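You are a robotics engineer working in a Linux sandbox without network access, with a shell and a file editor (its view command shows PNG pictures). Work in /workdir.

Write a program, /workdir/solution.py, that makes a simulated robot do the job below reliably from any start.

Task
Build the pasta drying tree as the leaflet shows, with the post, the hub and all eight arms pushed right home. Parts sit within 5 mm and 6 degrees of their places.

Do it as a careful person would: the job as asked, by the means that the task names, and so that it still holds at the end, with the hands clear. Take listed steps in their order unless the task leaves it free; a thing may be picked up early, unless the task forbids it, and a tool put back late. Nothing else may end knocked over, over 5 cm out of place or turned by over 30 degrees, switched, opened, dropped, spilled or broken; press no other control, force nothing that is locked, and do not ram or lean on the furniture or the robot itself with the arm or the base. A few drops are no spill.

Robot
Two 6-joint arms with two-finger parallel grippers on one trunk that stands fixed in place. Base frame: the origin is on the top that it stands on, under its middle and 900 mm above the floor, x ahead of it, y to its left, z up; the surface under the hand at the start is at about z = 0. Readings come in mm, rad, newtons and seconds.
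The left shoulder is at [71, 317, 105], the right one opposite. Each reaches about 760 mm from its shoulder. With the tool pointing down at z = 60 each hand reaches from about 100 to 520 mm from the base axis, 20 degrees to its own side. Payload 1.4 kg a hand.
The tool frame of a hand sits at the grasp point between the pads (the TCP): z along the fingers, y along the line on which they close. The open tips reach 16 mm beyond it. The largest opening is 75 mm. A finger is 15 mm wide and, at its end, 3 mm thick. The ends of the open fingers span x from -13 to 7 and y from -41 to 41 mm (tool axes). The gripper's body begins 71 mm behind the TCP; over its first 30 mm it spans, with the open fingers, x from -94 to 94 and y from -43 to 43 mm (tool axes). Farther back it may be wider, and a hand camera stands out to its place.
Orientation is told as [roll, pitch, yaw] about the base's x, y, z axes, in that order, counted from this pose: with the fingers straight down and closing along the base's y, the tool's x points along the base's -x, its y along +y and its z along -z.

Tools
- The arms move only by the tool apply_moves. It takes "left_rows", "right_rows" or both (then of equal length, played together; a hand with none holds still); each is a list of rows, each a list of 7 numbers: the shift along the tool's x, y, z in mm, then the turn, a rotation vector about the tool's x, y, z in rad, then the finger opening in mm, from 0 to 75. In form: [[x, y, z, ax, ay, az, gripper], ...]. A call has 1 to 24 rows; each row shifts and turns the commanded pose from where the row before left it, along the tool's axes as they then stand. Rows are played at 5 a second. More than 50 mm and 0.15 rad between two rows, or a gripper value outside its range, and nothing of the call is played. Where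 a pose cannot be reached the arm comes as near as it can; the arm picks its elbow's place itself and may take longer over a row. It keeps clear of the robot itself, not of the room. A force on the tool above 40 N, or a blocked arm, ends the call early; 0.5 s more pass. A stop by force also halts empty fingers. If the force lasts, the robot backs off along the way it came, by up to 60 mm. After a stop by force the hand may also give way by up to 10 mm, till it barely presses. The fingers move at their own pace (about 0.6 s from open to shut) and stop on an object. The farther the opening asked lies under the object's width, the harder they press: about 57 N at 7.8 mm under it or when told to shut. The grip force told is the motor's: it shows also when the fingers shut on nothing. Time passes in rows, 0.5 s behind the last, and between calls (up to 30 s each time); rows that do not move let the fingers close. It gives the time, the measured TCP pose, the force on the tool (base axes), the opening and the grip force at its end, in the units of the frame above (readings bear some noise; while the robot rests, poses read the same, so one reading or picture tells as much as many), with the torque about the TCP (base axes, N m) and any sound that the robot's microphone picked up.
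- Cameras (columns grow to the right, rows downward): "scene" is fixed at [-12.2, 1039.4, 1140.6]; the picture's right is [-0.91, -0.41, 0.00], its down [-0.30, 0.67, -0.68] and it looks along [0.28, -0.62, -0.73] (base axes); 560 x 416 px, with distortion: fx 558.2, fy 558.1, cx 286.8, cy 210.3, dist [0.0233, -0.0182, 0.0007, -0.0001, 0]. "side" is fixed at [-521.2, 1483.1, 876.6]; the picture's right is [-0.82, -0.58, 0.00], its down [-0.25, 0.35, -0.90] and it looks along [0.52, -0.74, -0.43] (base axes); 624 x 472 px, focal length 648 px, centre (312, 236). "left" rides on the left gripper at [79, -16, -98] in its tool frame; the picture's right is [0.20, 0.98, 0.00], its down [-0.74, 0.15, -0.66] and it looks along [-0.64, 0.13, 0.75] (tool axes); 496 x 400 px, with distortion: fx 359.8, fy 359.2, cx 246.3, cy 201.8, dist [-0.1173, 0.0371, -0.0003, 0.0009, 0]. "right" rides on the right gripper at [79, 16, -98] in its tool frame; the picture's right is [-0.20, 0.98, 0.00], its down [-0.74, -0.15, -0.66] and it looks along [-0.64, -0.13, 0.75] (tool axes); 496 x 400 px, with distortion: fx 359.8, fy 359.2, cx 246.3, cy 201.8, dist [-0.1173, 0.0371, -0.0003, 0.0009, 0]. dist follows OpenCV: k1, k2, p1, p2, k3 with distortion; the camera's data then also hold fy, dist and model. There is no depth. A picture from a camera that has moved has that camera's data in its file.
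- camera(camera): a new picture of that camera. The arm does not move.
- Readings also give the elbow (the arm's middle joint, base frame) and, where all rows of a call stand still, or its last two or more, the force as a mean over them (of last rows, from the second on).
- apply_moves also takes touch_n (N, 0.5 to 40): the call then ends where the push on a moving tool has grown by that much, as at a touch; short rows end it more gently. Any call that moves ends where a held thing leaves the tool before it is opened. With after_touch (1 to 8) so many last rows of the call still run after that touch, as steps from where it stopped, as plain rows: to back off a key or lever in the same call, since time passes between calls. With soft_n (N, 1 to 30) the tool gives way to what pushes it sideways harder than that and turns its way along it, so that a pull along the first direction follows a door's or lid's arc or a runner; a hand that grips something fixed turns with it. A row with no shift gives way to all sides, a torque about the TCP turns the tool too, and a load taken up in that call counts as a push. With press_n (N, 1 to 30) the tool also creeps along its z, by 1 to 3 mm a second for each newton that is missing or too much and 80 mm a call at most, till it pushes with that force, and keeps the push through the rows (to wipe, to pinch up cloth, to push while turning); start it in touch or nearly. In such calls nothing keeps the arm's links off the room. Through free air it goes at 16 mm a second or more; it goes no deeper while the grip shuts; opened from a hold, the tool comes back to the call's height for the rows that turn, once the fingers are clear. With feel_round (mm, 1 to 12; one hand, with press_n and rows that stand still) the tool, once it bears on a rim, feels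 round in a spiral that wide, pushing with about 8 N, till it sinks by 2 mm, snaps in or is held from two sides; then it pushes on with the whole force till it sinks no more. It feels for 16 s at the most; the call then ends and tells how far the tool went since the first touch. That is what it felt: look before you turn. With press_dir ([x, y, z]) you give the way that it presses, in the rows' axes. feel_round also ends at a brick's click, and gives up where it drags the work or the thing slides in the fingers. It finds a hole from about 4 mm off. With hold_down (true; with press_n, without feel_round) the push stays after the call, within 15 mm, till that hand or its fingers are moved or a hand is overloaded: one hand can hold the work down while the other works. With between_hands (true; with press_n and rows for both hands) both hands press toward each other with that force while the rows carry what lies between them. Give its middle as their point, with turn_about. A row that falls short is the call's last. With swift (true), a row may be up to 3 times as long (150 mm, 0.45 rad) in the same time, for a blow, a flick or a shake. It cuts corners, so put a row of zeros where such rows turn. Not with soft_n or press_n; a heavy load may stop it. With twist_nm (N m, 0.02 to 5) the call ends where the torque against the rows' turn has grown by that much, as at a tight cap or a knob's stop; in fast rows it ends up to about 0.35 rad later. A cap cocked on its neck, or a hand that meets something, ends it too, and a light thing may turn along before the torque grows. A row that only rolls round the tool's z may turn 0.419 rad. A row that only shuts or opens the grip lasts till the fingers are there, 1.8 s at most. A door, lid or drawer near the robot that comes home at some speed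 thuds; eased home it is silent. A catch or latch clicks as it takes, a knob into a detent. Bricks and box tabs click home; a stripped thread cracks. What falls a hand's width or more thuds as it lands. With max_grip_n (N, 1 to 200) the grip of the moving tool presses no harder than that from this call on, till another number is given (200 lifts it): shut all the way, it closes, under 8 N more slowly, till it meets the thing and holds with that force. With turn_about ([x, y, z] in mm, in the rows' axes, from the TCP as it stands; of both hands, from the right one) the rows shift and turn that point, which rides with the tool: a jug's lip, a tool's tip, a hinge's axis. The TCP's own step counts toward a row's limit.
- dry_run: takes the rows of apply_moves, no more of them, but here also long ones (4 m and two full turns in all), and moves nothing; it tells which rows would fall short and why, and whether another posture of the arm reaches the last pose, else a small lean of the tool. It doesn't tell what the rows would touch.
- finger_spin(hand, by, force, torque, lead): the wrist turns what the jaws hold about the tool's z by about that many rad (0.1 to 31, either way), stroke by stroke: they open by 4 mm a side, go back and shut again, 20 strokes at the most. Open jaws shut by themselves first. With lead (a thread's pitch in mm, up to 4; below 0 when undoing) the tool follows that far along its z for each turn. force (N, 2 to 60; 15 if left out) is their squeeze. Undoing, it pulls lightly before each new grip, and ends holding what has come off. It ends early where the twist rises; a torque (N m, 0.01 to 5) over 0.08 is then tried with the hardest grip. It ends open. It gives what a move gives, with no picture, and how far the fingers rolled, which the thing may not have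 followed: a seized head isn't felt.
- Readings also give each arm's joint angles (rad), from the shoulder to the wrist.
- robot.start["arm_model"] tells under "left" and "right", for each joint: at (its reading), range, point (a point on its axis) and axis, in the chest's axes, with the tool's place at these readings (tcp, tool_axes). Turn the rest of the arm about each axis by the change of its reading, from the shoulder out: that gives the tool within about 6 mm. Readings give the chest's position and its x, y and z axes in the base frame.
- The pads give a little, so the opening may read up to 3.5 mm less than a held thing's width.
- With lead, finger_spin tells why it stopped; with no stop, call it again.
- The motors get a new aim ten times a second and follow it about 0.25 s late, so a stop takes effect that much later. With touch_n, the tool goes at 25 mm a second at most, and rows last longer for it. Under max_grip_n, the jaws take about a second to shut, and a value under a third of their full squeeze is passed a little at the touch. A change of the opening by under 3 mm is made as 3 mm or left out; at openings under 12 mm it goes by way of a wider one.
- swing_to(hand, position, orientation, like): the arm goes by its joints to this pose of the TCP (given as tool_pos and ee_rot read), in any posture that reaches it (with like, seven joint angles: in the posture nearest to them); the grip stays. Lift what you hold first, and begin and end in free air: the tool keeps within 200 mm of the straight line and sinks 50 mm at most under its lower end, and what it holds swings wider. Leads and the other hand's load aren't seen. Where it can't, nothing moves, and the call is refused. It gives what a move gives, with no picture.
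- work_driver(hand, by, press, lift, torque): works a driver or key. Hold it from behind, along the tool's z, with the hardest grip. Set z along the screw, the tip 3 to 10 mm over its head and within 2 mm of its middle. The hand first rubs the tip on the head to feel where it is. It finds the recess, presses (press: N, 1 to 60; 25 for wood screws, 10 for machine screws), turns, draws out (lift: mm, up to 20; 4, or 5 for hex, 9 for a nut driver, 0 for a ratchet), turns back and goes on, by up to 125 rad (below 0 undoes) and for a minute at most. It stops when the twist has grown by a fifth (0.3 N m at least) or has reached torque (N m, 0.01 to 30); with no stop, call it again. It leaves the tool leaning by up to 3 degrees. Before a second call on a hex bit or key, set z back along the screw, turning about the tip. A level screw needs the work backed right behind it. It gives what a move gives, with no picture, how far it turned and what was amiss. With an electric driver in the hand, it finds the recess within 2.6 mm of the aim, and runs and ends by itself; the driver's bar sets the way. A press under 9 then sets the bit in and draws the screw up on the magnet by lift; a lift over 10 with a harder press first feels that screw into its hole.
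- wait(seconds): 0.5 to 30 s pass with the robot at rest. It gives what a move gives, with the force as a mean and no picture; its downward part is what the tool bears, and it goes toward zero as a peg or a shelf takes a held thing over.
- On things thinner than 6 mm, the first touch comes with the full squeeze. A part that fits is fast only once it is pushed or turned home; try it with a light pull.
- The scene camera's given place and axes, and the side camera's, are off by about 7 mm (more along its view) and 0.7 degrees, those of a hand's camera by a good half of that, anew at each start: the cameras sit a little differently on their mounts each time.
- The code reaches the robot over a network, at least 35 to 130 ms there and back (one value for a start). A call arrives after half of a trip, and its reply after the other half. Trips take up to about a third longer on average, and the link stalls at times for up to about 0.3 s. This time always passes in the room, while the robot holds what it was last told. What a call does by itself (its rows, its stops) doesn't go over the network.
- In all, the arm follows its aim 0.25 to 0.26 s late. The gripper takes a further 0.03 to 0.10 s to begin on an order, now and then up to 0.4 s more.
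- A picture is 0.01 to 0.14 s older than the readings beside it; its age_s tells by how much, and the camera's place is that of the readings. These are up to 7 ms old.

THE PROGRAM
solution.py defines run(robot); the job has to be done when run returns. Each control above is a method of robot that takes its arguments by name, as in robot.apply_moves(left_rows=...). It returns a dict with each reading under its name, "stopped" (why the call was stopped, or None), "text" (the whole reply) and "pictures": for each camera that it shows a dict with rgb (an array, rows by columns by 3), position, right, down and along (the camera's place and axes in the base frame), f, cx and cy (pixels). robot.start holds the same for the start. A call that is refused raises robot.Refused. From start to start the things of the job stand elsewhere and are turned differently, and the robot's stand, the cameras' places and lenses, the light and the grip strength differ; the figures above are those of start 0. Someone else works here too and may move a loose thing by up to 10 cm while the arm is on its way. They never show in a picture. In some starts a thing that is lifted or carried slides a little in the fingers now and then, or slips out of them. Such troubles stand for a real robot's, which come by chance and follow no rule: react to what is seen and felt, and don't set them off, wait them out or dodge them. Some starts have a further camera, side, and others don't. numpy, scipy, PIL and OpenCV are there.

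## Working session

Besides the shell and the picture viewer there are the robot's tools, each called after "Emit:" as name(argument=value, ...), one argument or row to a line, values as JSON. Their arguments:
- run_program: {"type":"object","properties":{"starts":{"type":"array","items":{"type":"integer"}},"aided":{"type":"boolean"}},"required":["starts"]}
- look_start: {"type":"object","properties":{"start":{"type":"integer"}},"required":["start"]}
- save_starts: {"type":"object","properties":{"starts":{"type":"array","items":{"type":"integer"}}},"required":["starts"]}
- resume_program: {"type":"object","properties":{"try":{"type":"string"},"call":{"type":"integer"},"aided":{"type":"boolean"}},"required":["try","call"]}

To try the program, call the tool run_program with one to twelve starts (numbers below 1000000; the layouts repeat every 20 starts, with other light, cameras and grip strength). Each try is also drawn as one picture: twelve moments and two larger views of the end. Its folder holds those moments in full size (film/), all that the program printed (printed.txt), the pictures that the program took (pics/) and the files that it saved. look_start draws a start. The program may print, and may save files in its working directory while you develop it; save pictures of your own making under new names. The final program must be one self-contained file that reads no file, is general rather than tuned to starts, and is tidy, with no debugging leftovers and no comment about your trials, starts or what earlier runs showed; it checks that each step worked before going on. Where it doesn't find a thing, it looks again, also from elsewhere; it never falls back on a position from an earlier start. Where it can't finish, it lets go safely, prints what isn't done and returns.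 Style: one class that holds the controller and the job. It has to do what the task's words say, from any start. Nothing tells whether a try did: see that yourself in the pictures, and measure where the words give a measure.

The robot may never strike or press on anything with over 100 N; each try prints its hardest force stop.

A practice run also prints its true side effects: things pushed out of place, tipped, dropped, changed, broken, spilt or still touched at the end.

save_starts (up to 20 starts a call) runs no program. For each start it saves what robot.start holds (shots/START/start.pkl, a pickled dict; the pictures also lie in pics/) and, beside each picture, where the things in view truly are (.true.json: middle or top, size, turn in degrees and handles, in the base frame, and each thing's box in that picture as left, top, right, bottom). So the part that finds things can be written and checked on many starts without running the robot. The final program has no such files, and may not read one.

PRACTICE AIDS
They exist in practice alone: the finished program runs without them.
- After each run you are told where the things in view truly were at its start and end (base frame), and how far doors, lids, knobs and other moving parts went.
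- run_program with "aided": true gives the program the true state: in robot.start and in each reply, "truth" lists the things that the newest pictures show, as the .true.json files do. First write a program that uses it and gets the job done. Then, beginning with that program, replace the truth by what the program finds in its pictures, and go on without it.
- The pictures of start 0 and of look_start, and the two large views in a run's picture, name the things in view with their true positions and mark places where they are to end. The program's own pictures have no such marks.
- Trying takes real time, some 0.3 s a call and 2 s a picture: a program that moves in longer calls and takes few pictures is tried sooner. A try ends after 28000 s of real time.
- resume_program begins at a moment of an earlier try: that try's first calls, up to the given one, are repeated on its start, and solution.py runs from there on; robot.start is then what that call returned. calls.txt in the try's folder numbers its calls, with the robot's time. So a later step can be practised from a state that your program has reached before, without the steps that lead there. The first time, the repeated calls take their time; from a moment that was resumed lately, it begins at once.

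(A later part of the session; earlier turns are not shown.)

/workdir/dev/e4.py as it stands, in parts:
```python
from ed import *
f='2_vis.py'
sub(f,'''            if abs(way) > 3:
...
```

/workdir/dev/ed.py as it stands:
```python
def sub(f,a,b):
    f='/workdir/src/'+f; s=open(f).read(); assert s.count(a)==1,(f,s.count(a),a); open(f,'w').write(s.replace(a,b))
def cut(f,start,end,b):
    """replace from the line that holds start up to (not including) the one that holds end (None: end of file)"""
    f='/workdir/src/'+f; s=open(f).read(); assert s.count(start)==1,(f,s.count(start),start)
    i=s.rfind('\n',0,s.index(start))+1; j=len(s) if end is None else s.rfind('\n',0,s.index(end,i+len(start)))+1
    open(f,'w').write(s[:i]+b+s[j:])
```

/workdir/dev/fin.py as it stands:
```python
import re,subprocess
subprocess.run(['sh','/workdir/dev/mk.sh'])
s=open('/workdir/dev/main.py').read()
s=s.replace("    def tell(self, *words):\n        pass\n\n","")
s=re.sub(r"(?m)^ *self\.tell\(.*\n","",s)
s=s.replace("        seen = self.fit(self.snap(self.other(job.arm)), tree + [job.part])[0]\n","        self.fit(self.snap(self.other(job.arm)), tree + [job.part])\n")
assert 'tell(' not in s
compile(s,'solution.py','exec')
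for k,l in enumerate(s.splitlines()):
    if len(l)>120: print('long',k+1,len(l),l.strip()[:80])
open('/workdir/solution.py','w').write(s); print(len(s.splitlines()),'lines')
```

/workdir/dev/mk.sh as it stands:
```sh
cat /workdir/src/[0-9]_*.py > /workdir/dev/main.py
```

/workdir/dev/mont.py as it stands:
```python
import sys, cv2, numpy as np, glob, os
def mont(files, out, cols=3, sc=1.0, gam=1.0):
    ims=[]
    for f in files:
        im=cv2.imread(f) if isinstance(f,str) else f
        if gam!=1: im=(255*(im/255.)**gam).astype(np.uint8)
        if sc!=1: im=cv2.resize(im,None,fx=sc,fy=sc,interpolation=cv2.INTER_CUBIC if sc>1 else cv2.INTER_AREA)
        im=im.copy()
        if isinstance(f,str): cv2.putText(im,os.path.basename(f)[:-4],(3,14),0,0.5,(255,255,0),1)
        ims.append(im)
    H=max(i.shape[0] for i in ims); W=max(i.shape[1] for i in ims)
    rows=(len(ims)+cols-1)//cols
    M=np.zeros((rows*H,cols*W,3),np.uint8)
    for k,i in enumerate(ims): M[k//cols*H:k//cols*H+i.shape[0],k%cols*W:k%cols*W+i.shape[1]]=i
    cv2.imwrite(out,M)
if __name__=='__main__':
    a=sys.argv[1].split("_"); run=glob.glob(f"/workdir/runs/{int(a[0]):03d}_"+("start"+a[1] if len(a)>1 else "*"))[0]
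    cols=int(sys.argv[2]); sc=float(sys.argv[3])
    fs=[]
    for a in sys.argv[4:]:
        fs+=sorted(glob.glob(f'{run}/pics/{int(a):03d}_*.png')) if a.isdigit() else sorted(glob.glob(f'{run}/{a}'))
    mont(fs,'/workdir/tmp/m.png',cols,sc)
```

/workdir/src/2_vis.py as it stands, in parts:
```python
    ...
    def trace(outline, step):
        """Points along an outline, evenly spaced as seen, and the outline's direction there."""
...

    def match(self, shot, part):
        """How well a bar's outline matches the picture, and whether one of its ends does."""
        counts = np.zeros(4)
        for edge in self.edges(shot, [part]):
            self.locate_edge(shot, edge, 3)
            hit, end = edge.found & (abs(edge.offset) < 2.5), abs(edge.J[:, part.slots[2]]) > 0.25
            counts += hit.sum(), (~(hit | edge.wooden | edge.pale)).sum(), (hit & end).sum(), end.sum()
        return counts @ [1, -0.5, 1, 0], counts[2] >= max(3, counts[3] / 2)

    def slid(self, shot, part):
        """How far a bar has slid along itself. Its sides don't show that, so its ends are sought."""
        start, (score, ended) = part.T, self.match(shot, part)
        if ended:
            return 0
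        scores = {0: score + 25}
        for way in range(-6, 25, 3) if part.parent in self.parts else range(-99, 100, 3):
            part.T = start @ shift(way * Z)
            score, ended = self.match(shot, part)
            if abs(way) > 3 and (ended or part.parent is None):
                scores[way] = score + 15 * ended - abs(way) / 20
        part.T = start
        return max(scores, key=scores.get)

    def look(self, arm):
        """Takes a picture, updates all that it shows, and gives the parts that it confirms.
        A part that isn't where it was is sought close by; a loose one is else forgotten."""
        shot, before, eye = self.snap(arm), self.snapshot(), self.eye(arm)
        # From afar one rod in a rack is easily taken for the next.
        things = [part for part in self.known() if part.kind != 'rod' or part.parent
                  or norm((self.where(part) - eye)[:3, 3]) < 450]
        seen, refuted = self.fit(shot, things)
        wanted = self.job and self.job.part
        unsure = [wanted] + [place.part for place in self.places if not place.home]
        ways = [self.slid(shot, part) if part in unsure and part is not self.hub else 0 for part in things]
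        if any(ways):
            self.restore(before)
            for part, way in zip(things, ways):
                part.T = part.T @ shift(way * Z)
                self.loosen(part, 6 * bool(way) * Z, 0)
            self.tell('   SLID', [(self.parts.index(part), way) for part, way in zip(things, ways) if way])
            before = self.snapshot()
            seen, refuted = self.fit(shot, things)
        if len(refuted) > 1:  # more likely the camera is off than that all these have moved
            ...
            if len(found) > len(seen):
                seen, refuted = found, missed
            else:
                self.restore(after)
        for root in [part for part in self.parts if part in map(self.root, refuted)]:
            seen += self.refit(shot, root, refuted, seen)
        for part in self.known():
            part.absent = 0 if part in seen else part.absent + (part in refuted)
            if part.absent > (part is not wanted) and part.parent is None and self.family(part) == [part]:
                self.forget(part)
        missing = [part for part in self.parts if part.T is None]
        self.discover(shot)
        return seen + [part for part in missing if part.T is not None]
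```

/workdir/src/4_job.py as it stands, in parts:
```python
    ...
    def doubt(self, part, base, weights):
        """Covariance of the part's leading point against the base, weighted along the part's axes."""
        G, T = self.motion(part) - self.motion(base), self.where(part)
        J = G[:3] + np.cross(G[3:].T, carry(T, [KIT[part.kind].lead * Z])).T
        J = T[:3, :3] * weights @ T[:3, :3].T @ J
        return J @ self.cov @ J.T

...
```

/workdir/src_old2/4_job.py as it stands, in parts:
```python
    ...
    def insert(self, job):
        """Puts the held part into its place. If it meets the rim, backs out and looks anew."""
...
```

Emit:
run_program(
  starts=[102,105,103,107,110,111,113,114],
  aided=true,
)

```text
start 102: the program ran to its end; ended at 1503 s after 868 calls; force stops 0; side effects: none; picture: runs/042_start102/film.png
truly, at the start (base frame, mm): drying tree post middle [360.0, 70.0, 20.0], turned -90.0 degrees; drying tree hub middle [440.0, 365.0, 38.0], turned -90.0 degrees; drying arm middle [420.0, 444.0, 24.0], turned -90.0 degrees; drying arm middle [420.0, 488.0, 24.0], turned -90.0 degrees; drying arm middle [420.0, 532.0, 24.0], turned -90.0 degrees; drying arm middle [420.0, 576.0, 24.0], turned -90.0 degrees; drying arm middle [420.0, -6.0, 24.0], turned -90.0 degrees; drying arm middle [420.0, -50.0, 24.0], turned -90.0 degrees; drying arm middle [420.0, -94.0, 24.0], turned -90.0 degrees; drying arm middle [420.0, -138.0, 24.0], turned -90.0 degrees; pasta dough piece middle [320.0, -360.0, 8.0], turned 100.0 degrees; salad spinner lid middle [658.0, -220.0, 143.0], turned to -0.0 degrees (shut 0.0, open 100.0); spinner basket middle [660.0, -220.0, 57.0], turned to 0.0 degrees (shut 0.0, open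 360.0); salad spinner middle [669.0, -220.0, 70.0], turned -90.0 degrees; bean cup middle [289.0, 799.0, 35.0], turned 120.0 degrees; salad spinner crank middle [707.0, -220.0, 184.0], turned to 0.0 degrees (shut 0.0, open 360.0)
truly, at the end (base frame, mm): drying tree post middle [374.0, 184.0, 144.0], turned -99.0 degrees; drying tree hub middle [374.0, 184.0, 284.0], turned -99.0 degrees; drying arm middle [456.0, 246.0, 277.0], turned -55.0 degrees; drying arm middle [312.0, 266.0, 277.0], turned -150.0 degrees; drying arm middle [393.0, 285.0, 277.0], turned 13.0 degrees; drying arm middle [290.0, 124.0, 278.0], turned -52.0 degrees; drying arm middle [357.0, 82.0, 277.0], turned -10.0 degrees; drying arm middle [272.0, 197.0, 277.0], turned -104.0 degrees; drying arm middle [476.0, 169.0, 277.0], turned -122.0 degrees; drying arm middle [434.0, 99.0, 277.0], turned 38.0 degrees; pasta dough piece middle [320.0, -360.0, 8.0], turned 100.0 degrees; bean cup middle [289.0, 799.0, 35.0], turned 120.0 degrees
truly, parts that move: salad spinner lid turns from 0 (shut) to 100 (open) degrees: -0 at the start, -0 to -0 on the way, -0 at the end; spinner basket turns from 0 (shut) to 360 (open) degrees: 0 at the start, 0 to 0 on the way, 0 at the end; salad spinner crank turns from 0 (shut) to 360 (open) degrees: 0 at the start, 0 to 0 on the way, 0 at the end; mill hopper turns from 0 (shut) to 90 (open) degrees: 0 at the start, 0 to 0 on the way, 0 at the end; label word dial turns from 0 (shut) to 120 (open) degrees: 0 at the start, 0 to 0 on the way, 0 at the end
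Setback: the hub has been moved.
Setback: no hand can get at the rod to push it home.
real 1754 s, cpu 397 s

start 105: the program ran to its end; ended at 1400 s after 833 calls; force stops 0; side effects: none; picture: runs/042_start105/film.png
truly, at the start (base frame, mm): drying tree post middle [360.0, 70.0, 20.0], turned -90.0 degrees; drying tree hub middle [473.0, 323.0, 38.0], turned 41.0 degrees; drying arm middle [420.0, 444.0, 24.0], turned -90.0 degrees; drying arm middle [420.0, 488.0, 24.0], turned -90.0 degrees; drying arm middle [420.0, 532.0, 24.0], turned -90.0 degrees; drying arm middle [420.0, 576.0, 24.0], turned -90.0 degrees; drying arm middle [420.0, -6.0, 24.0], turned -90.0 degrees; drying arm middle [420.0, -50.0, 24.0], turned -90.0 degrees; drying arm middle [420.0, -94.0, 24.0], turned -90.0 degrees; drying arm middle [420.0, -138.0, 24.0], turned -90.0 degrees; pasta dough piece middle [320.0, -360.0, 8.0], turned 100.0 degrees; bean cup middle [289.0, 799.0, 35.0], turned 120.0 degrees; salad spinner lid middle [658.0, -220.0, 143.0], turned to -0.0 degrees (shut 0.0, open 100.0); spinner basket middle [660.0, -220.0, 57.0], turned to 0.0 degrees (shut 0.0, open 360.0); salad spinner middle [669.0, -220.0, 70.0], turned -90.0 degrees; salad spinner crank middle [707.0, -220.0, 184.0], turned to 0.0 degrees (shut 0.0, open 360.0)
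truly, at the end (base frame, mm): drying tree post middle [379.0, 185.0, 144.0], turned 171.0 degrees; drying tree hub middle [379.0, 185.0, 284.0], turned 82.0 degrees; drying arm middle [459.0, 249.0, 277.0], turned -54.0 degrees; drying arm middle [316.0, 267.0, 277.0], turned -150.0 degrees; drying arm middle [296.0, 124.0, 278.0], turned -51.0 degrees; drying arm middle [276.0, 204.0, 277.0], turned -98.0 degrees; drying arm middle [391.0, 287.0, 277.0], turned -30.0 degrees; drying arm middle [367.0, 83.0, 277.0], turned 1.0 degrees; drying arm middle [442.0, 104.0, 277.0], turned 42.0 degrees; drying arm middle [481.0, 173.0, 277.0], turned 107.0 degrees; pasta dough piece middle [320.0, -360.0, 8.0], turned 100.0 degrees; bean cup middle [289.0, 799.0, 35.0], turned 120.0 degrees; green pastry board middle [365.0, 220.0, 12.0], turned -90.0 degrees
truly, parts that move: salad spinner lid turns from 0 (shut) to 100 (open) degrees: -0 at the start, -0 to -0 on the way, -0 at the end; spinner basket turns from 0 (shut) to 360 (open) degrees: 0 at the start, 0 to 0 on the way, 0 at the end; salad spinner crank turns from 0 (shut) to 360 (open) degrees: 0 at the start, 0 to 0 on the way, 0 at the end; middle bench drawer slides from 0 (shut) to 330 (open) mm: 0 at the start, 0 to 0 on the way, 0 at the end
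Setback: the post has been moved.
real 1712 s, cpu 342 s

start 103: the program ran to its end; ended at 1447 s after 820 calls; force stops 0; side effects: none; picture: runs/042_start103/film.png
truly, at the start (base frame, mm): drying tree post middle [360.0, 120.0, 20.0], turned -90.0 degrees; drying tree hub middle [387.0, 424.0, 38.0], turned -157.0 degrees; drying arm middle [420.0, 494.0, 24.0], turned -90.0 degrees; drying arm middle [420.0, 538.0, 24.0], turned -90.0 degrees; drying arm middle [420.0, 582.0, 24.0], turned -90.0 degrees; drying arm middle [420.0, 626.0, 24.0], turned -90.0 degrees; drying arm middle [420.0, 44.0, 24.0], turned -90.0 degrees; drying arm middle [420.0, 0.0, 24.0], turned -90.0 degrees; drying arm middle [420.0, -44.0, 24.0], turned -90.0 degrees; drying arm middle [420.0, -88.0, 24.0], turned -90.0 degrees; pasta dough piece middle [320.0, -310.0, 8.0], turned 100.0 degrees; salad spinner lid middle [658.0, -170.0, 143.0], turned to -0.0 degrees (shut 0.0, open 100.0); spinner basket middle [660.0, -170.0, 57.0], turned to 0.0 degrees (shut 0.0, open 360.0); salad spinner middle [669.0, -170.0, 70.0], turned -90.0 degrees; salad spinner crank middle [707.0, -170.0, 184.0], turned to 0.0 degrees (shut 0.0, open 360.0); bean cup middle [289.0, 849.0, 35.0], turned 120.0 degrees
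truly, at the end (base frame, mm): drying tree post middle [340.0, 226.0, 144.0], turned 178.0 degrees; drying tree hub middle [340.0, 226.0, 284.0], turned 178.0 degrees; drying arm middle [413.0, 299.0, 277.0], turned -48.0 degrees; drying arm middle [237.0, 229.0, 277.0], turned -88.0 degrees; drying arm middle [340.0, 330.0, 277.0], turned 8.0 degrees; drying arm middle [268.0, 301.0, 278.0], turned -143.0 degrees; drying arm middle [338.0, 123.0, 277.0], turned 3.0 degrees; drying arm middle [410.0, 151.0, 277.0], turned -129.0 degrees; drying arm middle [443.0, 225.0, 277.0], turned 113.0 degrees; drying arm middle [267.0, 154.0, 277.0], turned -52.0 degrees; pasta dough piece middle [320.0, -310.0, 8.0], turned 100.0 degrees; green pastry board middle [365.0, 270.0, 12.0], turned -90.0 degrees; drying tree foot middle [340.0, 226.0, 21.0], turned -92.0 degrees
truly, parts that move: salad spinner lid turns from 0 (shut) to 100 (open) degrees: -0 at the start, -0 to -0 on the way, -0 at the end; spinner basket turns from 0 (shut) to 360 (open) degrees: 0 at the start, 0 to 0 on the way, 0 at the end; salad spinner crank turns from 0 (shut) to 360 (open) degrees: 0 at the start, 0 to 0 on the way, 0 at the end; west bench drawer slides from 0 (shut) to 330 (open) mm: 0 at the start, 0 to 0 on the way, 0 at the end; middle bench drawer slides from 0 (shut) to 330 (open) mm: 0 at the start, 0 to 0 on the way, 0 at the end
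real 1704 s, cpu 370 s

start 107: the program ran to its end; ended at 1349 s after 779 calls; force stops 0; side effects: none; picture: runs/042_start107/film.png
truly, at the start (base frame, mm): drying tree post middle [360.0, 70.0, 20.0], turned -90.0 degrees; drying tree hub middle [474.0, 349.0, 38.0], turned -21.0 degrees; drying arm middle [420.0, 444.0, 24.0], turned -90.0 degrees; drying arm middle [420.0, 488.0, 24.0], turned -90.0 degrees; drying arm middle [420.0, 532.0, 24.0], turned -90.0 degrees; drying arm middle [420.0, 576.0, 24.0], turned -90.0 degrees; drying arm middle [420.0, -6.0, 24.0], turned -90.0 degrees; drying arm middle [420.0, -50.0, 24.0], turned -90.0 degrees; drying arm middle [420.0, -94.0, 24.0], turned -90.0 degrees; drying arm middle [420.0, -138.0, 24.0], turned -90.0 degrees; pasta dough piece middle [320.0, -360.0, 8.0], turned 100.0 degrees; salad spinner lid middle [658.0, -220.0, 143.0], turned to -0.0 degrees (shut 0.0, open 100.0); spinner basket middle [660.0, -220.0, 57.0], turned to 0.0 degrees (shut 0.0, open 360.0); salad spinner middle [669.0, -220.0, 70.0], turned -90.0 degrees; bean cup middle [289.0, 799.0, 35.0], turned 120.0 degrees; salad spinner crank middle [707.0, -220.0, 184.0], turned to 0.0 degrees (shut 0.0, open 360.0)
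truly, at the end (base frame, mm): drying tree post middle [378.0, 193.0, 144.0], turned 171.0 degrees; drying tree hub middle [378.0, 193.0, 284.0], turned -9.0 degrees; drying arm middle [393.0, 295.0, 277.0], turned -11.0 degrees; drying arm middle [315.0, 275.0, 277.0], turned -149.0 degrees; drying arm middle [462.0, 254.0, 278.0], turned -56.0 degrees; drying arm middle [277.0, 211.0, 277.0], turned -97.0 degrees; drying arm middle [360.0, 92.0, 277.0], turned -7.0 degrees; drying arm middle [480.0, 175.0, 277.0], turned -124.0 degrees; drying arm middle [296.0, 131.0, 277.0], turned -59.0 degrees; drying arm middle [438.0, 109.0, 277.0], turned 38.0 degrees; pasta dough piece middle [320.0, -360.0, 8.0], turned 100.0 degrees; green pastry board middle [365.0, 220.0, 12.0], turned -90.0 degrees
truly, parts that move: salad spinner lid turns from 0 (shut) to 100 (open) degrees: -0 at the start, -0 to -0 on the way, -0 at the end; spinner basket turns from 0 (shut) to 360 (open) degrees: 0 at the start, 0 to 0 on the way, 0 at the end; salad spinner crank turns from 0 (shut) to 360 (open) degrees: 0 at the start, 0 to 0 on the way, 0 at the end
real 1625 s, cpu 326 s

start 110: the program ran to its end; ended at 1659 s after 1024 calls; force stops 0; side effects: none; picture: runs/042_start110/film.png
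truly, at the start (base frame, mm): drying tree post middle [360.0, 20.0, 20.0], turned -90.0 degrees; drying tree hub middle [464.0, 318.0, 38.0], turned -102.0 degrees; drying arm middle [420.0, 394.0, 24.0], turned -90.0 degrees; drying arm middle [420.0, 438.0, 24.0], turned -90.0 degrees; drying arm middle [420.0, 482.0, 24.0], turned -90.0 degrees; drying arm middle [420.0, 526.0, 24.0], turned -90.0 degrees; drying arm middle [420.0, -56.0, 24.0], turned -90.0 degrees; drying arm middle [420.0, -100.0, 24.0], turned -90.0 degrees; drying arm middle [420.0, -144.0, 24.0], turned -90.0 degrees; drying arm middle [420.0, -188.0, 24.0], turned -90.0 degrees; green pastry board middle [365.0, 170.0, 12.0], turned -90.0 degrees; drying tree foot middle [325.0, 170.0, 21.0], turned -90.0 degrees; pasta dough piece middle [320.0, -410.0, 8.0], turned 100.0 degrees; drying tree leaflet middle [640.0, 250.0, 133.0], turned -90.0 degrees; salad spinner lid middle [658.0, -270.0, 143.0], turned to -0.0 degrees (shut 0.0, open 100.0); spinner basket middle [660.0, -270.0, 57.0], turned to 0.0 degrees (shut 0.0, open 360.0)
truly, at the end (base frame, mm): drying tree post middle [385.0, 189.0, 144.0], turned -10.0 degrees; drying tree hub middle [385.0, 189.0, 284.0], turned -100.0 degrees; drying arm middle [404.0, 290.0, 277.0], turned -14.0 degrees; drying arm middle [327.0, 275.0, 277.0], turned -154.0 degrees; drying arm middle [284.0, 211.0, 277.0], turned -95.0 degrees; drying arm middle [468.0, 251.0, 277.0], turned -56.0 degrees; drying arm middle [487.0, 175.0, 277.0], turned 106.0 degrees; drying arm middle [367.0, 88.0, 277.0], turned -7.0 degrees; drying arm middle [443.0, 104.0, 277.0], turned 38.0 degrees; drying arm middle [300.0, 130.0, 278.0], turned -61.0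 degrees; pasta dough piece middle [320.0, -410.0, 8.0], turned 100.0 degrees; bean cup middle [289.0, 749.0, 35.0], turned 120.0 degrees
truly, parts that move: salad spinner lid turns from 0 (shut) to 100 (open) degrees: -0 at the start, -0 to -0 on the way, -0 at the end; spinner basket turns from 0 (shut) to 360 (open) degrees: 0 at the start, 0 to 0 on the way, 0 at the end; salad spinner crank turns from 0 (shut) to 360 (open) degrees: 0 at the start, 0 to 0 on the way, 0 at the end; middle bench drawer slides from 0 (shut) to 330 (open) mm: 0 at the start, 0 to 0 on the way, 0 at the end
real 1876 s, cpu 368 s

start 111: the program ran to its end; ended at 1556 s after 952 calls; force stops 0; side effects: none; picture: runs/042_start111/film.png
truly, at the start (base frame, mm): drying tree post middle [360.0, 70.0, 20.0], turned -90.0 degrees; drying tree hub middle [428.0, 371.0, 38.0], turned -80.0 degrees; drying arm middle [420.0, 444.0, 24.0], turned -90.0 degrees; drying arm middle [420.0, 488.0, 24.0], turned -90.0 degrees; drying arm middle [420.0, 532.0, 24.0], turned -90.0 degrees; drying arm middle [420.0, 576.0, 24.0], turned -90.0 degrees; drying arm middle [420.0, -6.0, 24.0], turned -90.0 degrees; drying arm middle [420.0, -50.0, 24.0], turned -90.0 degrees; drying arm middle [420.0, -94.0, 24.0], turned -90.0 degrees; drying arm middle [420.0, -138.0, 24.0], turned -90.0 degrees; pasta dough piece middle [320.0, -360.0, 8.0], turned 100.0 degrees; salad spinner lid middle [658.0, -220.0, 143.0], turned to -0.0 degrees (shut 0.0, open 100.0); spinner basket middle [660.0, -220.0, 57.0], turned to 0.0 degrees (shut 0.0, open 360.0); salad spinner middle [669.0, -220.0, 70.0], turned -90.0 degrees; bean cup middle [289.0, 799.0, 35.0], turned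 120.0 degrees; salad spinner crank middle [707.0, -220.0, 184.0], turned to 0.0 degrees (shut 0.0, open 360.0)
truly, at the end (base frame, mm): drying tree post middle [367.0, 193.0, 144.0], turned 169.0 degrees; drying tree hub middle [368.0, 194.0, 284.0], turned -101.0 degrees; drying arm middle [389.0, 294.0, 277.0], turned 11.0 degrees; drying arm middle [266.0, 211.0, 277.0], turned -99.0 degrees; drying arm middle [312.0, 281.0, 277.0], turned -152.0 degrees; drying arm middle [454.0, 250.0, 278.0], turned -60.0 degrees; drying arm middle [349.0, 92.0, 277.0], turned -7.0 degrees; drying arm middle [469.0, 175.0, 277.0], turned 104.0 degrees; drying arm middle [284.0, 133.0, 277.0], turned -61.0 degrees; drying arm middle [425.0, 108.0, 277.0], turned 37.0 degrees; pasta dough piece middle [320.0, -360.0, 8.0], turned 100.0 degrees
truly, parts that move: salad spinner lid turns from 0 (shut) to 100 (open) degrees: -0 at the start, -0 to -0 on the way, -0 at the end; spinner basket turns from 0 (shut) to 360 (open) degrees: 0 at the start, 0 to 0 on the way, 0 at the end; salad spinner crank turns from 0 (shut) to 360 (open) degrees: 0 at the start, 0 to 0 on the way, 0 at the end
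real 1729 s, cpu 339 s

start 113: the program ran to its end; ended at 1332 s after 772 calls; force stops 0; side effects: none; picture: runs/042_start113/film.png
truly, at the start (base frame, mm): drying tree post middle [360.0, 70.0, 20.0], turned -90.0 degrees; drying tree hub middle [463.0, 324.0, 38.0], turned 91.0 degrees; drying arm middle [420.0, 444.0, 24.0], turned -90.0 degrees; drying arm middle [420.0, 488.0, 24.0], turned -90.0 degrees; drying arm middle [420.0, 532.0, 24.0], turned -90.0 degrees; drying arm middle [420.0, 576.0, 24.0], turned -90.0 degrees; drying arm middle [420.0, -6.0, 24.0], turned -90.0 degrees; drying arm middle [420.0, -50.0, 24.0], turned -90.0 degrees; drying arm middle [420.0, -94.0, 24.0], turned -90.0 degrees; drying arm middle [420.0, -138.0, 24.0], turned -90.0 degrees; pasta dough piece middle [320.0, -360.0, 8.0], turned 100.0 degrees; salad spinner lid middle [658.0, -220.0, 143.0], turned to -0.0 degrees (shut 0.0, open 100.0); spinner basket middle [660.0, -220.0, 57.0], turned to 0.0 degrees (shut 0.0, open 360.0); salad spinner middle [669.0, -220.0, 70.0], turned -90.0 degrees; bean cup middle [289.0, 799.0, 35.0], turned 120.0 degrees; salad spinner crank middle [707.0, -220.0, 184.0], turned to 0.0 degrees (shut 0.0, open 360.0)
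truly, at the end (base frame, mm): drying tree post middle [374.0, 190.0, 144.0], turned 171.0 degrees; drying tree hub middle [374.0, 191.0, 284.0], turned 81.0 degrees; drying arm middle [455.0, 254.0, 277.0], turned -55.0 degrees; drying arm middle [272.0, 209.0, 277.0], turned -97.0 degrees; drying arm middle [313.0, 274.0, 278.0], turned -151.0 degrees; drying arm middle [392.0, 292.0, 277.0], turned 13.0 degrees; drying arm middle [360.0, 88.0, 277.0], turned -4.0 degrees; drying arm middle [476.0, 175.0, 277.0], turned -122.0 degrees; drying arm middle [290.0, 130.0, 277.0], turned -62.0 degrees; drying arm middle [435.0, 108.0, 277.0], turned 40.0 degrees; pasta dough piece middle [320.0, -360.0, 8.0], turned 100.0 degrees; bean cup middle [289.0, 799.0, 35.0], turned 120.0 degrees; green pastry board middle [365.0, 220.0, 12.0], turned -90.0 degrees
truly, parts that move: salad spinner lid turns from 0 (shut) to 100 (open) degrees: -0 at the start, -0 to -0 on the way, -0 at the end; spinner basket turns from 0 (shut) to 360 (open) degrees: 0 at the start, 0 to 0 on the way, 0 at the end; salad spinner crank turns from 0 (shut) to 360 (open) degrees: 0 at the start, 0 to 0 on the way, 0 at the end
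Setback: the post has been moved.
Setback: the post has been moved.
Setback: the hub has been moved.
real 1602 s, cpu 337 s

start 114: the program ran to its end; ended at 1370 s after 821 calls; force stops 0; side effects: none; picture: runs/042_start114/film.png
truly, at the start (base frame, mm): drying tree post middle [360.0, 120.0, 20.0], turned -90.0 degrees; drying tree hub middle [468.0, 430.0, 38.0], turned -171.0 degrees; drying arm middle [420.0, 494.0, 24.0], turned -90.0 degrees; drying arm middle [420.0, 538.0, 24.0], turned -90.0 degrees; drying arm middle [420.0, 582.0, 24.0], turned -90.0 degrees; drying arm middle [420.0, 626.0, 24.0], turned -90.0 degrees; drying arm middle [420.0, 44.0, 24.0], turned -90.0 degrees; drying arm middle [420.0, 0.0, 24.0], turned -90.0 degrees; drying arm middle [420.0, -44.0, 24.0], turned -90.0 degrees; drying arm middle [420.0, -88.0, 24.0], turned -90.0 degrees; pasta dough piece middle [320.0, -310.0, 8.0], turned 100.0 degrees; salad spinner lid middle [658.0, -170.0, 143.0], turned to -0.0 degrees (shut 0.0, open 100.0); spinner basket middle [660.0, -170.0, 57.0], turned to 0.0 degrees (shut 0.0, open 360.0); salad spinner middle [669.0, -170.0, 70.0], turned -90.0 degrees; salad spinner crank middle [707.0, -170.0, 184.0], turned to 0.0 degrees (shut 0.0, open 360.0); drying tree foot middle [325.0, 270.0, 21.0], turned -90.0 degrees
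truly, at the end (base frame, mm): drying tree post middle [381.0, 210.0, 144.0], turned 169.0 degrees; drying tree hub middle [380.0, 210.0, 284.0], turned 169.0 degrees; drying arm middle [465.0, 270.0, 277.0], turned -57.0 degrees; drying arm middle [322.0, 296.0, 277.0], turned -153.0 degrees; drying arm middle [295.0, 153.0, 277.0], turned -53.0 degrees; drying arm middle [278.0, 232.0, 277.0], turned -103.0 degrees; drying arm middle [402.0, 311.0, 277.0], turned 12.0 degrees; drying arm middle [362.0, 109.0, 277.0], turned -7.0 degrees; drying arm middle [482.0, 193.0, 277.0], turned 104.0 degrees; drying arm middle [440.0, 126.0, 277.0], turned 39.0 degrees; pasta dough piece middle [320.0, -310.0, 8.0], turned 100.0 degrees; bean cup middle [289.0, 849.0, 35.0], turned 120.0 degrees; green pastry board middle [365.0, 270.0, 12.0], turned -90.0 degrees
truly, parts that move: salad spinner lid turns from 0 (shut) to 100 (open) degrees: -0 at the start, -0 to -0 on the way, -0 at the end; spinner basket turns from 0 (shut) to 360 (open) degrees: 0 at the start, 0 to 0 on the way, 0 at the end; salad spinner crank turns from 0 (shut) to 360 (open) degrees: 0 at the start, 0 to 0 on the way, 0 at the end; mill hopper turns from 0 (shut) to 90 (open) degrees: 0 at the start, 0 to 0 on the way, 0 at the end
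Setback: the post has been moved.
Setback: the move was stopped: stopped in row 5 (right hand): the held thing left the tool; the commanded pose is now the measured one.
real 1629 s, cpu 331 s
```

```bash
cd /workdir; python dev/fin.py; cp solution.py dev/final_v2.py; for s in 102 105 103 107 110 111 113 114; do echo "== $s: $(grep -E "SLID|HACK" runs/042_start$s/out.txt | tr -s ' ' | tr '\n' ' ' | cut -c1-420)"; done; grep -B3 "no hand can get" runs/042_start102/out.txt | cut -c1-150; grep -B3 -A7 "^Setback: the move was" runs/042_start114/out.txt | cut -c1-150;  cat runs/042_*/out.txt | grep -A1 "^   inspect" | grep -v "^--" | paste - - | awk '{out=$4; n++; for(i=1;i<=NF;i++) if ($i ~ /^r1[0-9][0-9]/) {r=substr($i,2)+0; d=r-103.2-out; if (d>1.8||d<-2.8||r>104.5) print $2,$3,out,$5,r; break}} END {print n}'
```

```text
1749 lines
== 102:  SLID [(9, 9)] 
== 105: 
== 103: 
== 107: 
== 110:  SLID [(8, 18)]  SLID [(3, -6)] 
== 111: 
== 113: HACK post -55  SLID [(1, 90)]  SLID [(1, -36)] HACK rod 14.5 HACK rod -16.0  SLID [(8, 18)] HACK rod -13.0  SLID [(6, 12)] HACK rod 8.5 HACK rod 11.5 HACK rod -19.0  SLID [(10, 18)] HACK rod 17.5  SLID [(9, -18)] HACK rod -10.0 
== 114: HACK post 55  SLID [(1, -54)] HACK hub HACK rod -14.5  SLID [(7, 9)] HACK rod 16.0  SLID [(8, -15)] HACK rod -17.5  SLID [(9, 18)] HACK rod 13.0 HACK rod -8.5 HACK rod 19.0  SLID [(10, -18)] HACK rod 10.0 HACK rod -11.5 
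look 528 r foot:1.0 rod4:1.0 rod5:1.0 rod8:0.7 rod9:1.0 rod10:0.8   | 2 2.4s
   inspect 2 12 9.6 1.33 0
         hub [374. 184. 284.] yaw -99.0 tilt 0 | r103.1 dz-7 az-8 tilt85
Setback: no hand can get at the rod to push it home.
look 28 r foot:1.8 post:1.3 rod7:1.5 rod8:1.5   | 4 0.8s
look 30 r foot:1.4 post:1.1 rod7:1.1   | 9 0.6s
   ! 34 stopped in row 5 (right hand): the held thing left the tool; the commanded pose is now the measured one {'stopped in row 5 (right hand)': 'the
Setback: the move was stopped: stopped in row 5 (right hand): the held thing left the tool; the commanded pose is now the measured one.
== mark 35 job t 94.3
look 38 l foot:0.9   | 1 1.6s
look 41 l post:new rod7:2.0 rod8:2.0 rod9:2.1 rod10:1.7   | 1 1.1s
job post 1 [349.71 100.39  21.02] place 0 right [ 6.5  0.  15. ] [-0.97  0.   -0.26] direct 19.4
look 49 r foot:1.7 post:1.3 rod7:1.4 rod8:1.3   | 3 0.7s
look 51 r foot:1.9 post:1.6 rod7:1.6   | 8 0.5s
look 56 r foot:1.2 post:0.4 rod7:0.7 rod8:0.6   | 2 2.7s
2 12 9.6 1.33 103.1
6 4 1.6 0.54 104.7
161
```

```bash
cd /workdir; grep -A1 "SLID" runs/042_start102/out.txt runs/042_start110/out.txt | cut -c1-170; awk '/SLID/{f=1} f' runs/042_start102/out.txt | grep -v "^         " | cut -c1-130 | head -24 | tail -20
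```

```text
runs/042_start102/out.txt:   SLID [(9, 9)]
runs/042_start102/out.txt-look 511 r foot:2.1 post:1.8 hub:1.5 rod5:1.5 rod7:1.4 rod9:7.0 rod10:1.2   | 6 6 3.5s
--
runs/042_start110/out.txt:   SLID [(8, 18)]
runs/042_start110/out.txt-look 375 r post:0.5 hub:0.7 rod5:1.3 rod7:1.2 rod8:17.3   | 9 9 2.1s
--
runs/042_start110/out.txt:   SLID [(3, -6)]
runs/042_start110/out.txt-look 624 r post:1.1 hub:1.4 rod3:8.6 rod4:2.2 rod7:1.8 rod9:1.7   | 8 8 2.0s
look 517 l rod4:0.5 rod5:0.5 rod9:0.4 rod10:0.2   | 2 2.1s
look 519 r foot:0.6 post:0.6 hub:0.7 rod3:0.6 rod5:1.0 rod9:0.8 rod10:0.6   | 2 1.9s
look 522 l foot:0.9 hub:0.5 rod4:0.5 rod5:0.7 rod9:0.7 rod10:0.6   | 2 2.2s
look 524 r post:0.1 hub:0.3 rod3:0.3 rod4:0.3 rod5:0.3 rod7:0.3 rod8:0.4 rod9:0.3 rod10:0.3   | 1 2.2s
look 526 l foot:0.6 hub:0.7 rod4:0.5 rod5:0.8 rod9:1.0   | 4 1.3s
look 528 r foot:1.0 rod4:1.0 rod5:1.0 rod8:0.7 rod9:1.0 rod10:0.8   | 2 2.4s
   inspect 2 12 9.6 1.33 0
Setback: no hand can get at the rod to push it home.
== mark 529 job t 1414.1
look 530 r foot:0.2 rod5:2.3 rod8:1.1 rod9:0.5 rod10:1.4   | 10 2.4s
look 532 l hub:0.6 rod3:0.7 rod4:1.0 rod5:2.7 rod6:2.8 rod7:1.1 rod8:0.8 rod10:1.1   | 10 2.1s
look 535 r hub:1.2 rod3:1.1 rod6:1.3 rod7:0.9 rod8:2.8 rod9:1.3 rod10:1.0   | 6 2.0s
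look 537 l hub:1.0 rod5:1.3 rod6:0.2 rod9:7.0 rod10:1.3   | 13 1.7s
look 540 r post:0.7 hub:0.6 rod4:0.6 rod6:0.6 rod10:0.8   | 2 2.1s
look 543 l foot:0.8 post:1.3 hub:1.8 rod4:1.3 rod5:2.1 rod6:1.7 rod8:1.6   | 13 1.9s
look 545 r foot:0.9 hub:0.9 rod4:1.2 rod5:1.2 rod6:0.7 rod8:1.1 rod9:1.2   | 14 2.2s
look 547 l foot:1.6 hub:1.5 rod3:1.2 rod4:1.5 rod5:1.8 rod6:1.0 rod8:1.1   | 7 1.8s
look 549 r post:2.0 hub:1.8 rod3:1.5 rod5:2.2 rod6:2.1 rod7:1.5 rod8:1.6 rod9:2.8 rod10:1.7   | 11 1.8s
   inspect 2 9 0.7 0.54 0
   inspect 3 9 0.9 0.57 0
```

```bash
cd /workdir; python - <<'E'
import sys; sys.path.insert(0,'dev')
from mont import mont
mont(['runs/042_start102/ov/0511.jpg','runs/042_start110/ov/0375.jpg','runs/042_start110/ov/0624.jpg'],'tmp/m.png',3,0.7)
E
grep -B7 -A8 "SLID \[(8" runs/042_start110/out.txt | cut -c1-130 | grep -v "== mark"
```

```text
look 367 l post:1.3 hub:1.6 rod5:1.6 rod7:1.6 rod8:1.4   | 2 0.9s
look 370 r post:2.0 hub:2.2 rod4:2.6 rod5:1.8 rod8:2.2   | 6 0.8s
   inspect 8 2 0.2 0.54 0
         hub [380. 179. 284.] yaw -101.0 tilt 0 | r103.8 dz-7 az-101 tilt85
job again rod 8 right 74.9879183441646
   SLID [(8, 18)]
look 375 r post:0.5 hub:0.7 rod5:1.3 rod7:1.2 rod8:17.3   | 9 9 2.1s
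look 377 r foot:0.7 post:0.6 hub:0.4 rod7:0.5   | 2 0.9s
look 387 l    | 0 0.1s
   TRUE new place drying tree foot [384.0, 189.0, 21.0] -100.0 0
look 391 r foot:10.1 hub:10.8 rod5:9.7 rod7:12.2 rod8:10.8   | 29 1.1s
look 393 l foot:3.4 post:2.3 hub:1.4 rod4:1.5 rod5:0.9 rod7:2.1 rod8:2.6   | 10 0.6s
   inspect 8 3 -1.2 0.46 0
```

View /workdir/tmp/m.png

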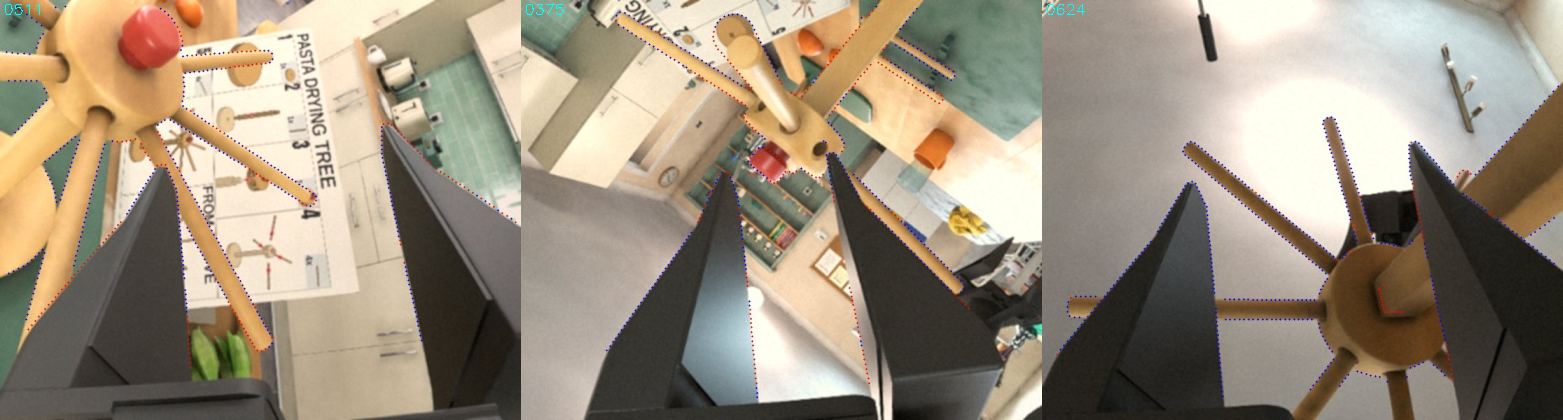

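```bash
cd /workdir/dev; cat > e7.py <<'E'
from ed import *
f='2_vis.py'
sub(f,'''        start, (score, ended) = part.T, self.match(shot, part)
        if ended:
            return 0
        scores = {0: score + 25}
        for way in range(-6, 25, 3) if part.parent in self.parts else range(-99, 100, 3):
''','''        seated = part.parent in self.parts
        unsure = np.trace(self.doubt(part, part.parent, Z)) > 1 if seated else self.wanted(part)
        if part is self.hub or not unsure:
            return 0
        start, (score, ended) = part.T, self.match(shot, part)
        scores, reach = {0: score + 25}, 0 if ended else 24 if seated else 99
        for way in range(-reach, reach, 3):
''')
sub(f,'''        wanted = self.job and self.job.part
        unsure = [wanted] + [place.part for place in self.places if not place.home]
        ways = [self.slid(shot, part) if part in unsure and part is not self.hub else 0 for part in things]
''','''        ways = [self.slid(shot, part) for part in things]
''')
sub(f,"if part.absent > (part is not wanted) and","if part.absent > (not self.wanted(part)) and")
sub(f,'''    def match(self, shot, part):
''','''    def wanted(self, part):
        return self.job is not None and part is self.job.part

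    def match(self, shot, part):
''')
E
python e7.py; sh mk.sh; python rep.py 41_105:48,57 40_62:518 42_110:375 42_102:511,517,519,530,532 | cut -c1-130; cd ..; python dev/fin.py; python -m pyflakes solution.py 2>/dev/null | head
```

```text
   SLID [(1, -54)]
41_105 48 foot:1.7 post:54.2 hub:2.1 rod7:1.2  | fits 12 13 3.7s
   SLID [(1, -51)]
41_105 57 post:50.9  | fits 0-post 0 4.4s
   SLID [(3, -12)]
40_62 518 post:6.2 hub:4.7 rod3:8.4 rod4:6.0 rod5:3.6 rod6:5.8 rod7:3.8 rod9:2.7 rod10:5.1  | fits 26 26 3.8s
42_110 375 post:0.5 hub:0.7 rod5:1.3 rod7:1.2  | fits 9 1.0s
42_102 511 foot:2.1 post:1.8 hub:1.5 rod5:1.5 rod7:1.4 rod9:1.6 rod10:1.2  | fits 6 1.4s
42_102 517 rod4:0.5 rod5:0.5 rod9:0.4 rod10:0.2  | fits 2 1.4s
   SLID [(9, -9)]
42_102 519 foot:0.6 post:0.6 hub:0.7 rod3:0.6 rod5:1.0 rod9:7.6 rod10:0.6  | fits 2 2 3.1s
42_102 530 foot:0.1 rod4:0.1 rod5:0.1 rod8:0.1 rod9:0.1 rod10:0.1  | fits 1 1.2s
42_102 532 hub:0.6 rod3:0.7 rod4:1.0 rod5:2.7 rod6:2.8 rod7:1.1 rod8:0.8 rod10:1.1  | fits 10 2.4s
1752 lines
```

```bash
cd /workdir; cp solution.py dev/final_v3.py; grep -nE "open\(|pickle|tell\(|workdir" solution.py
```

```text
(no output)
```

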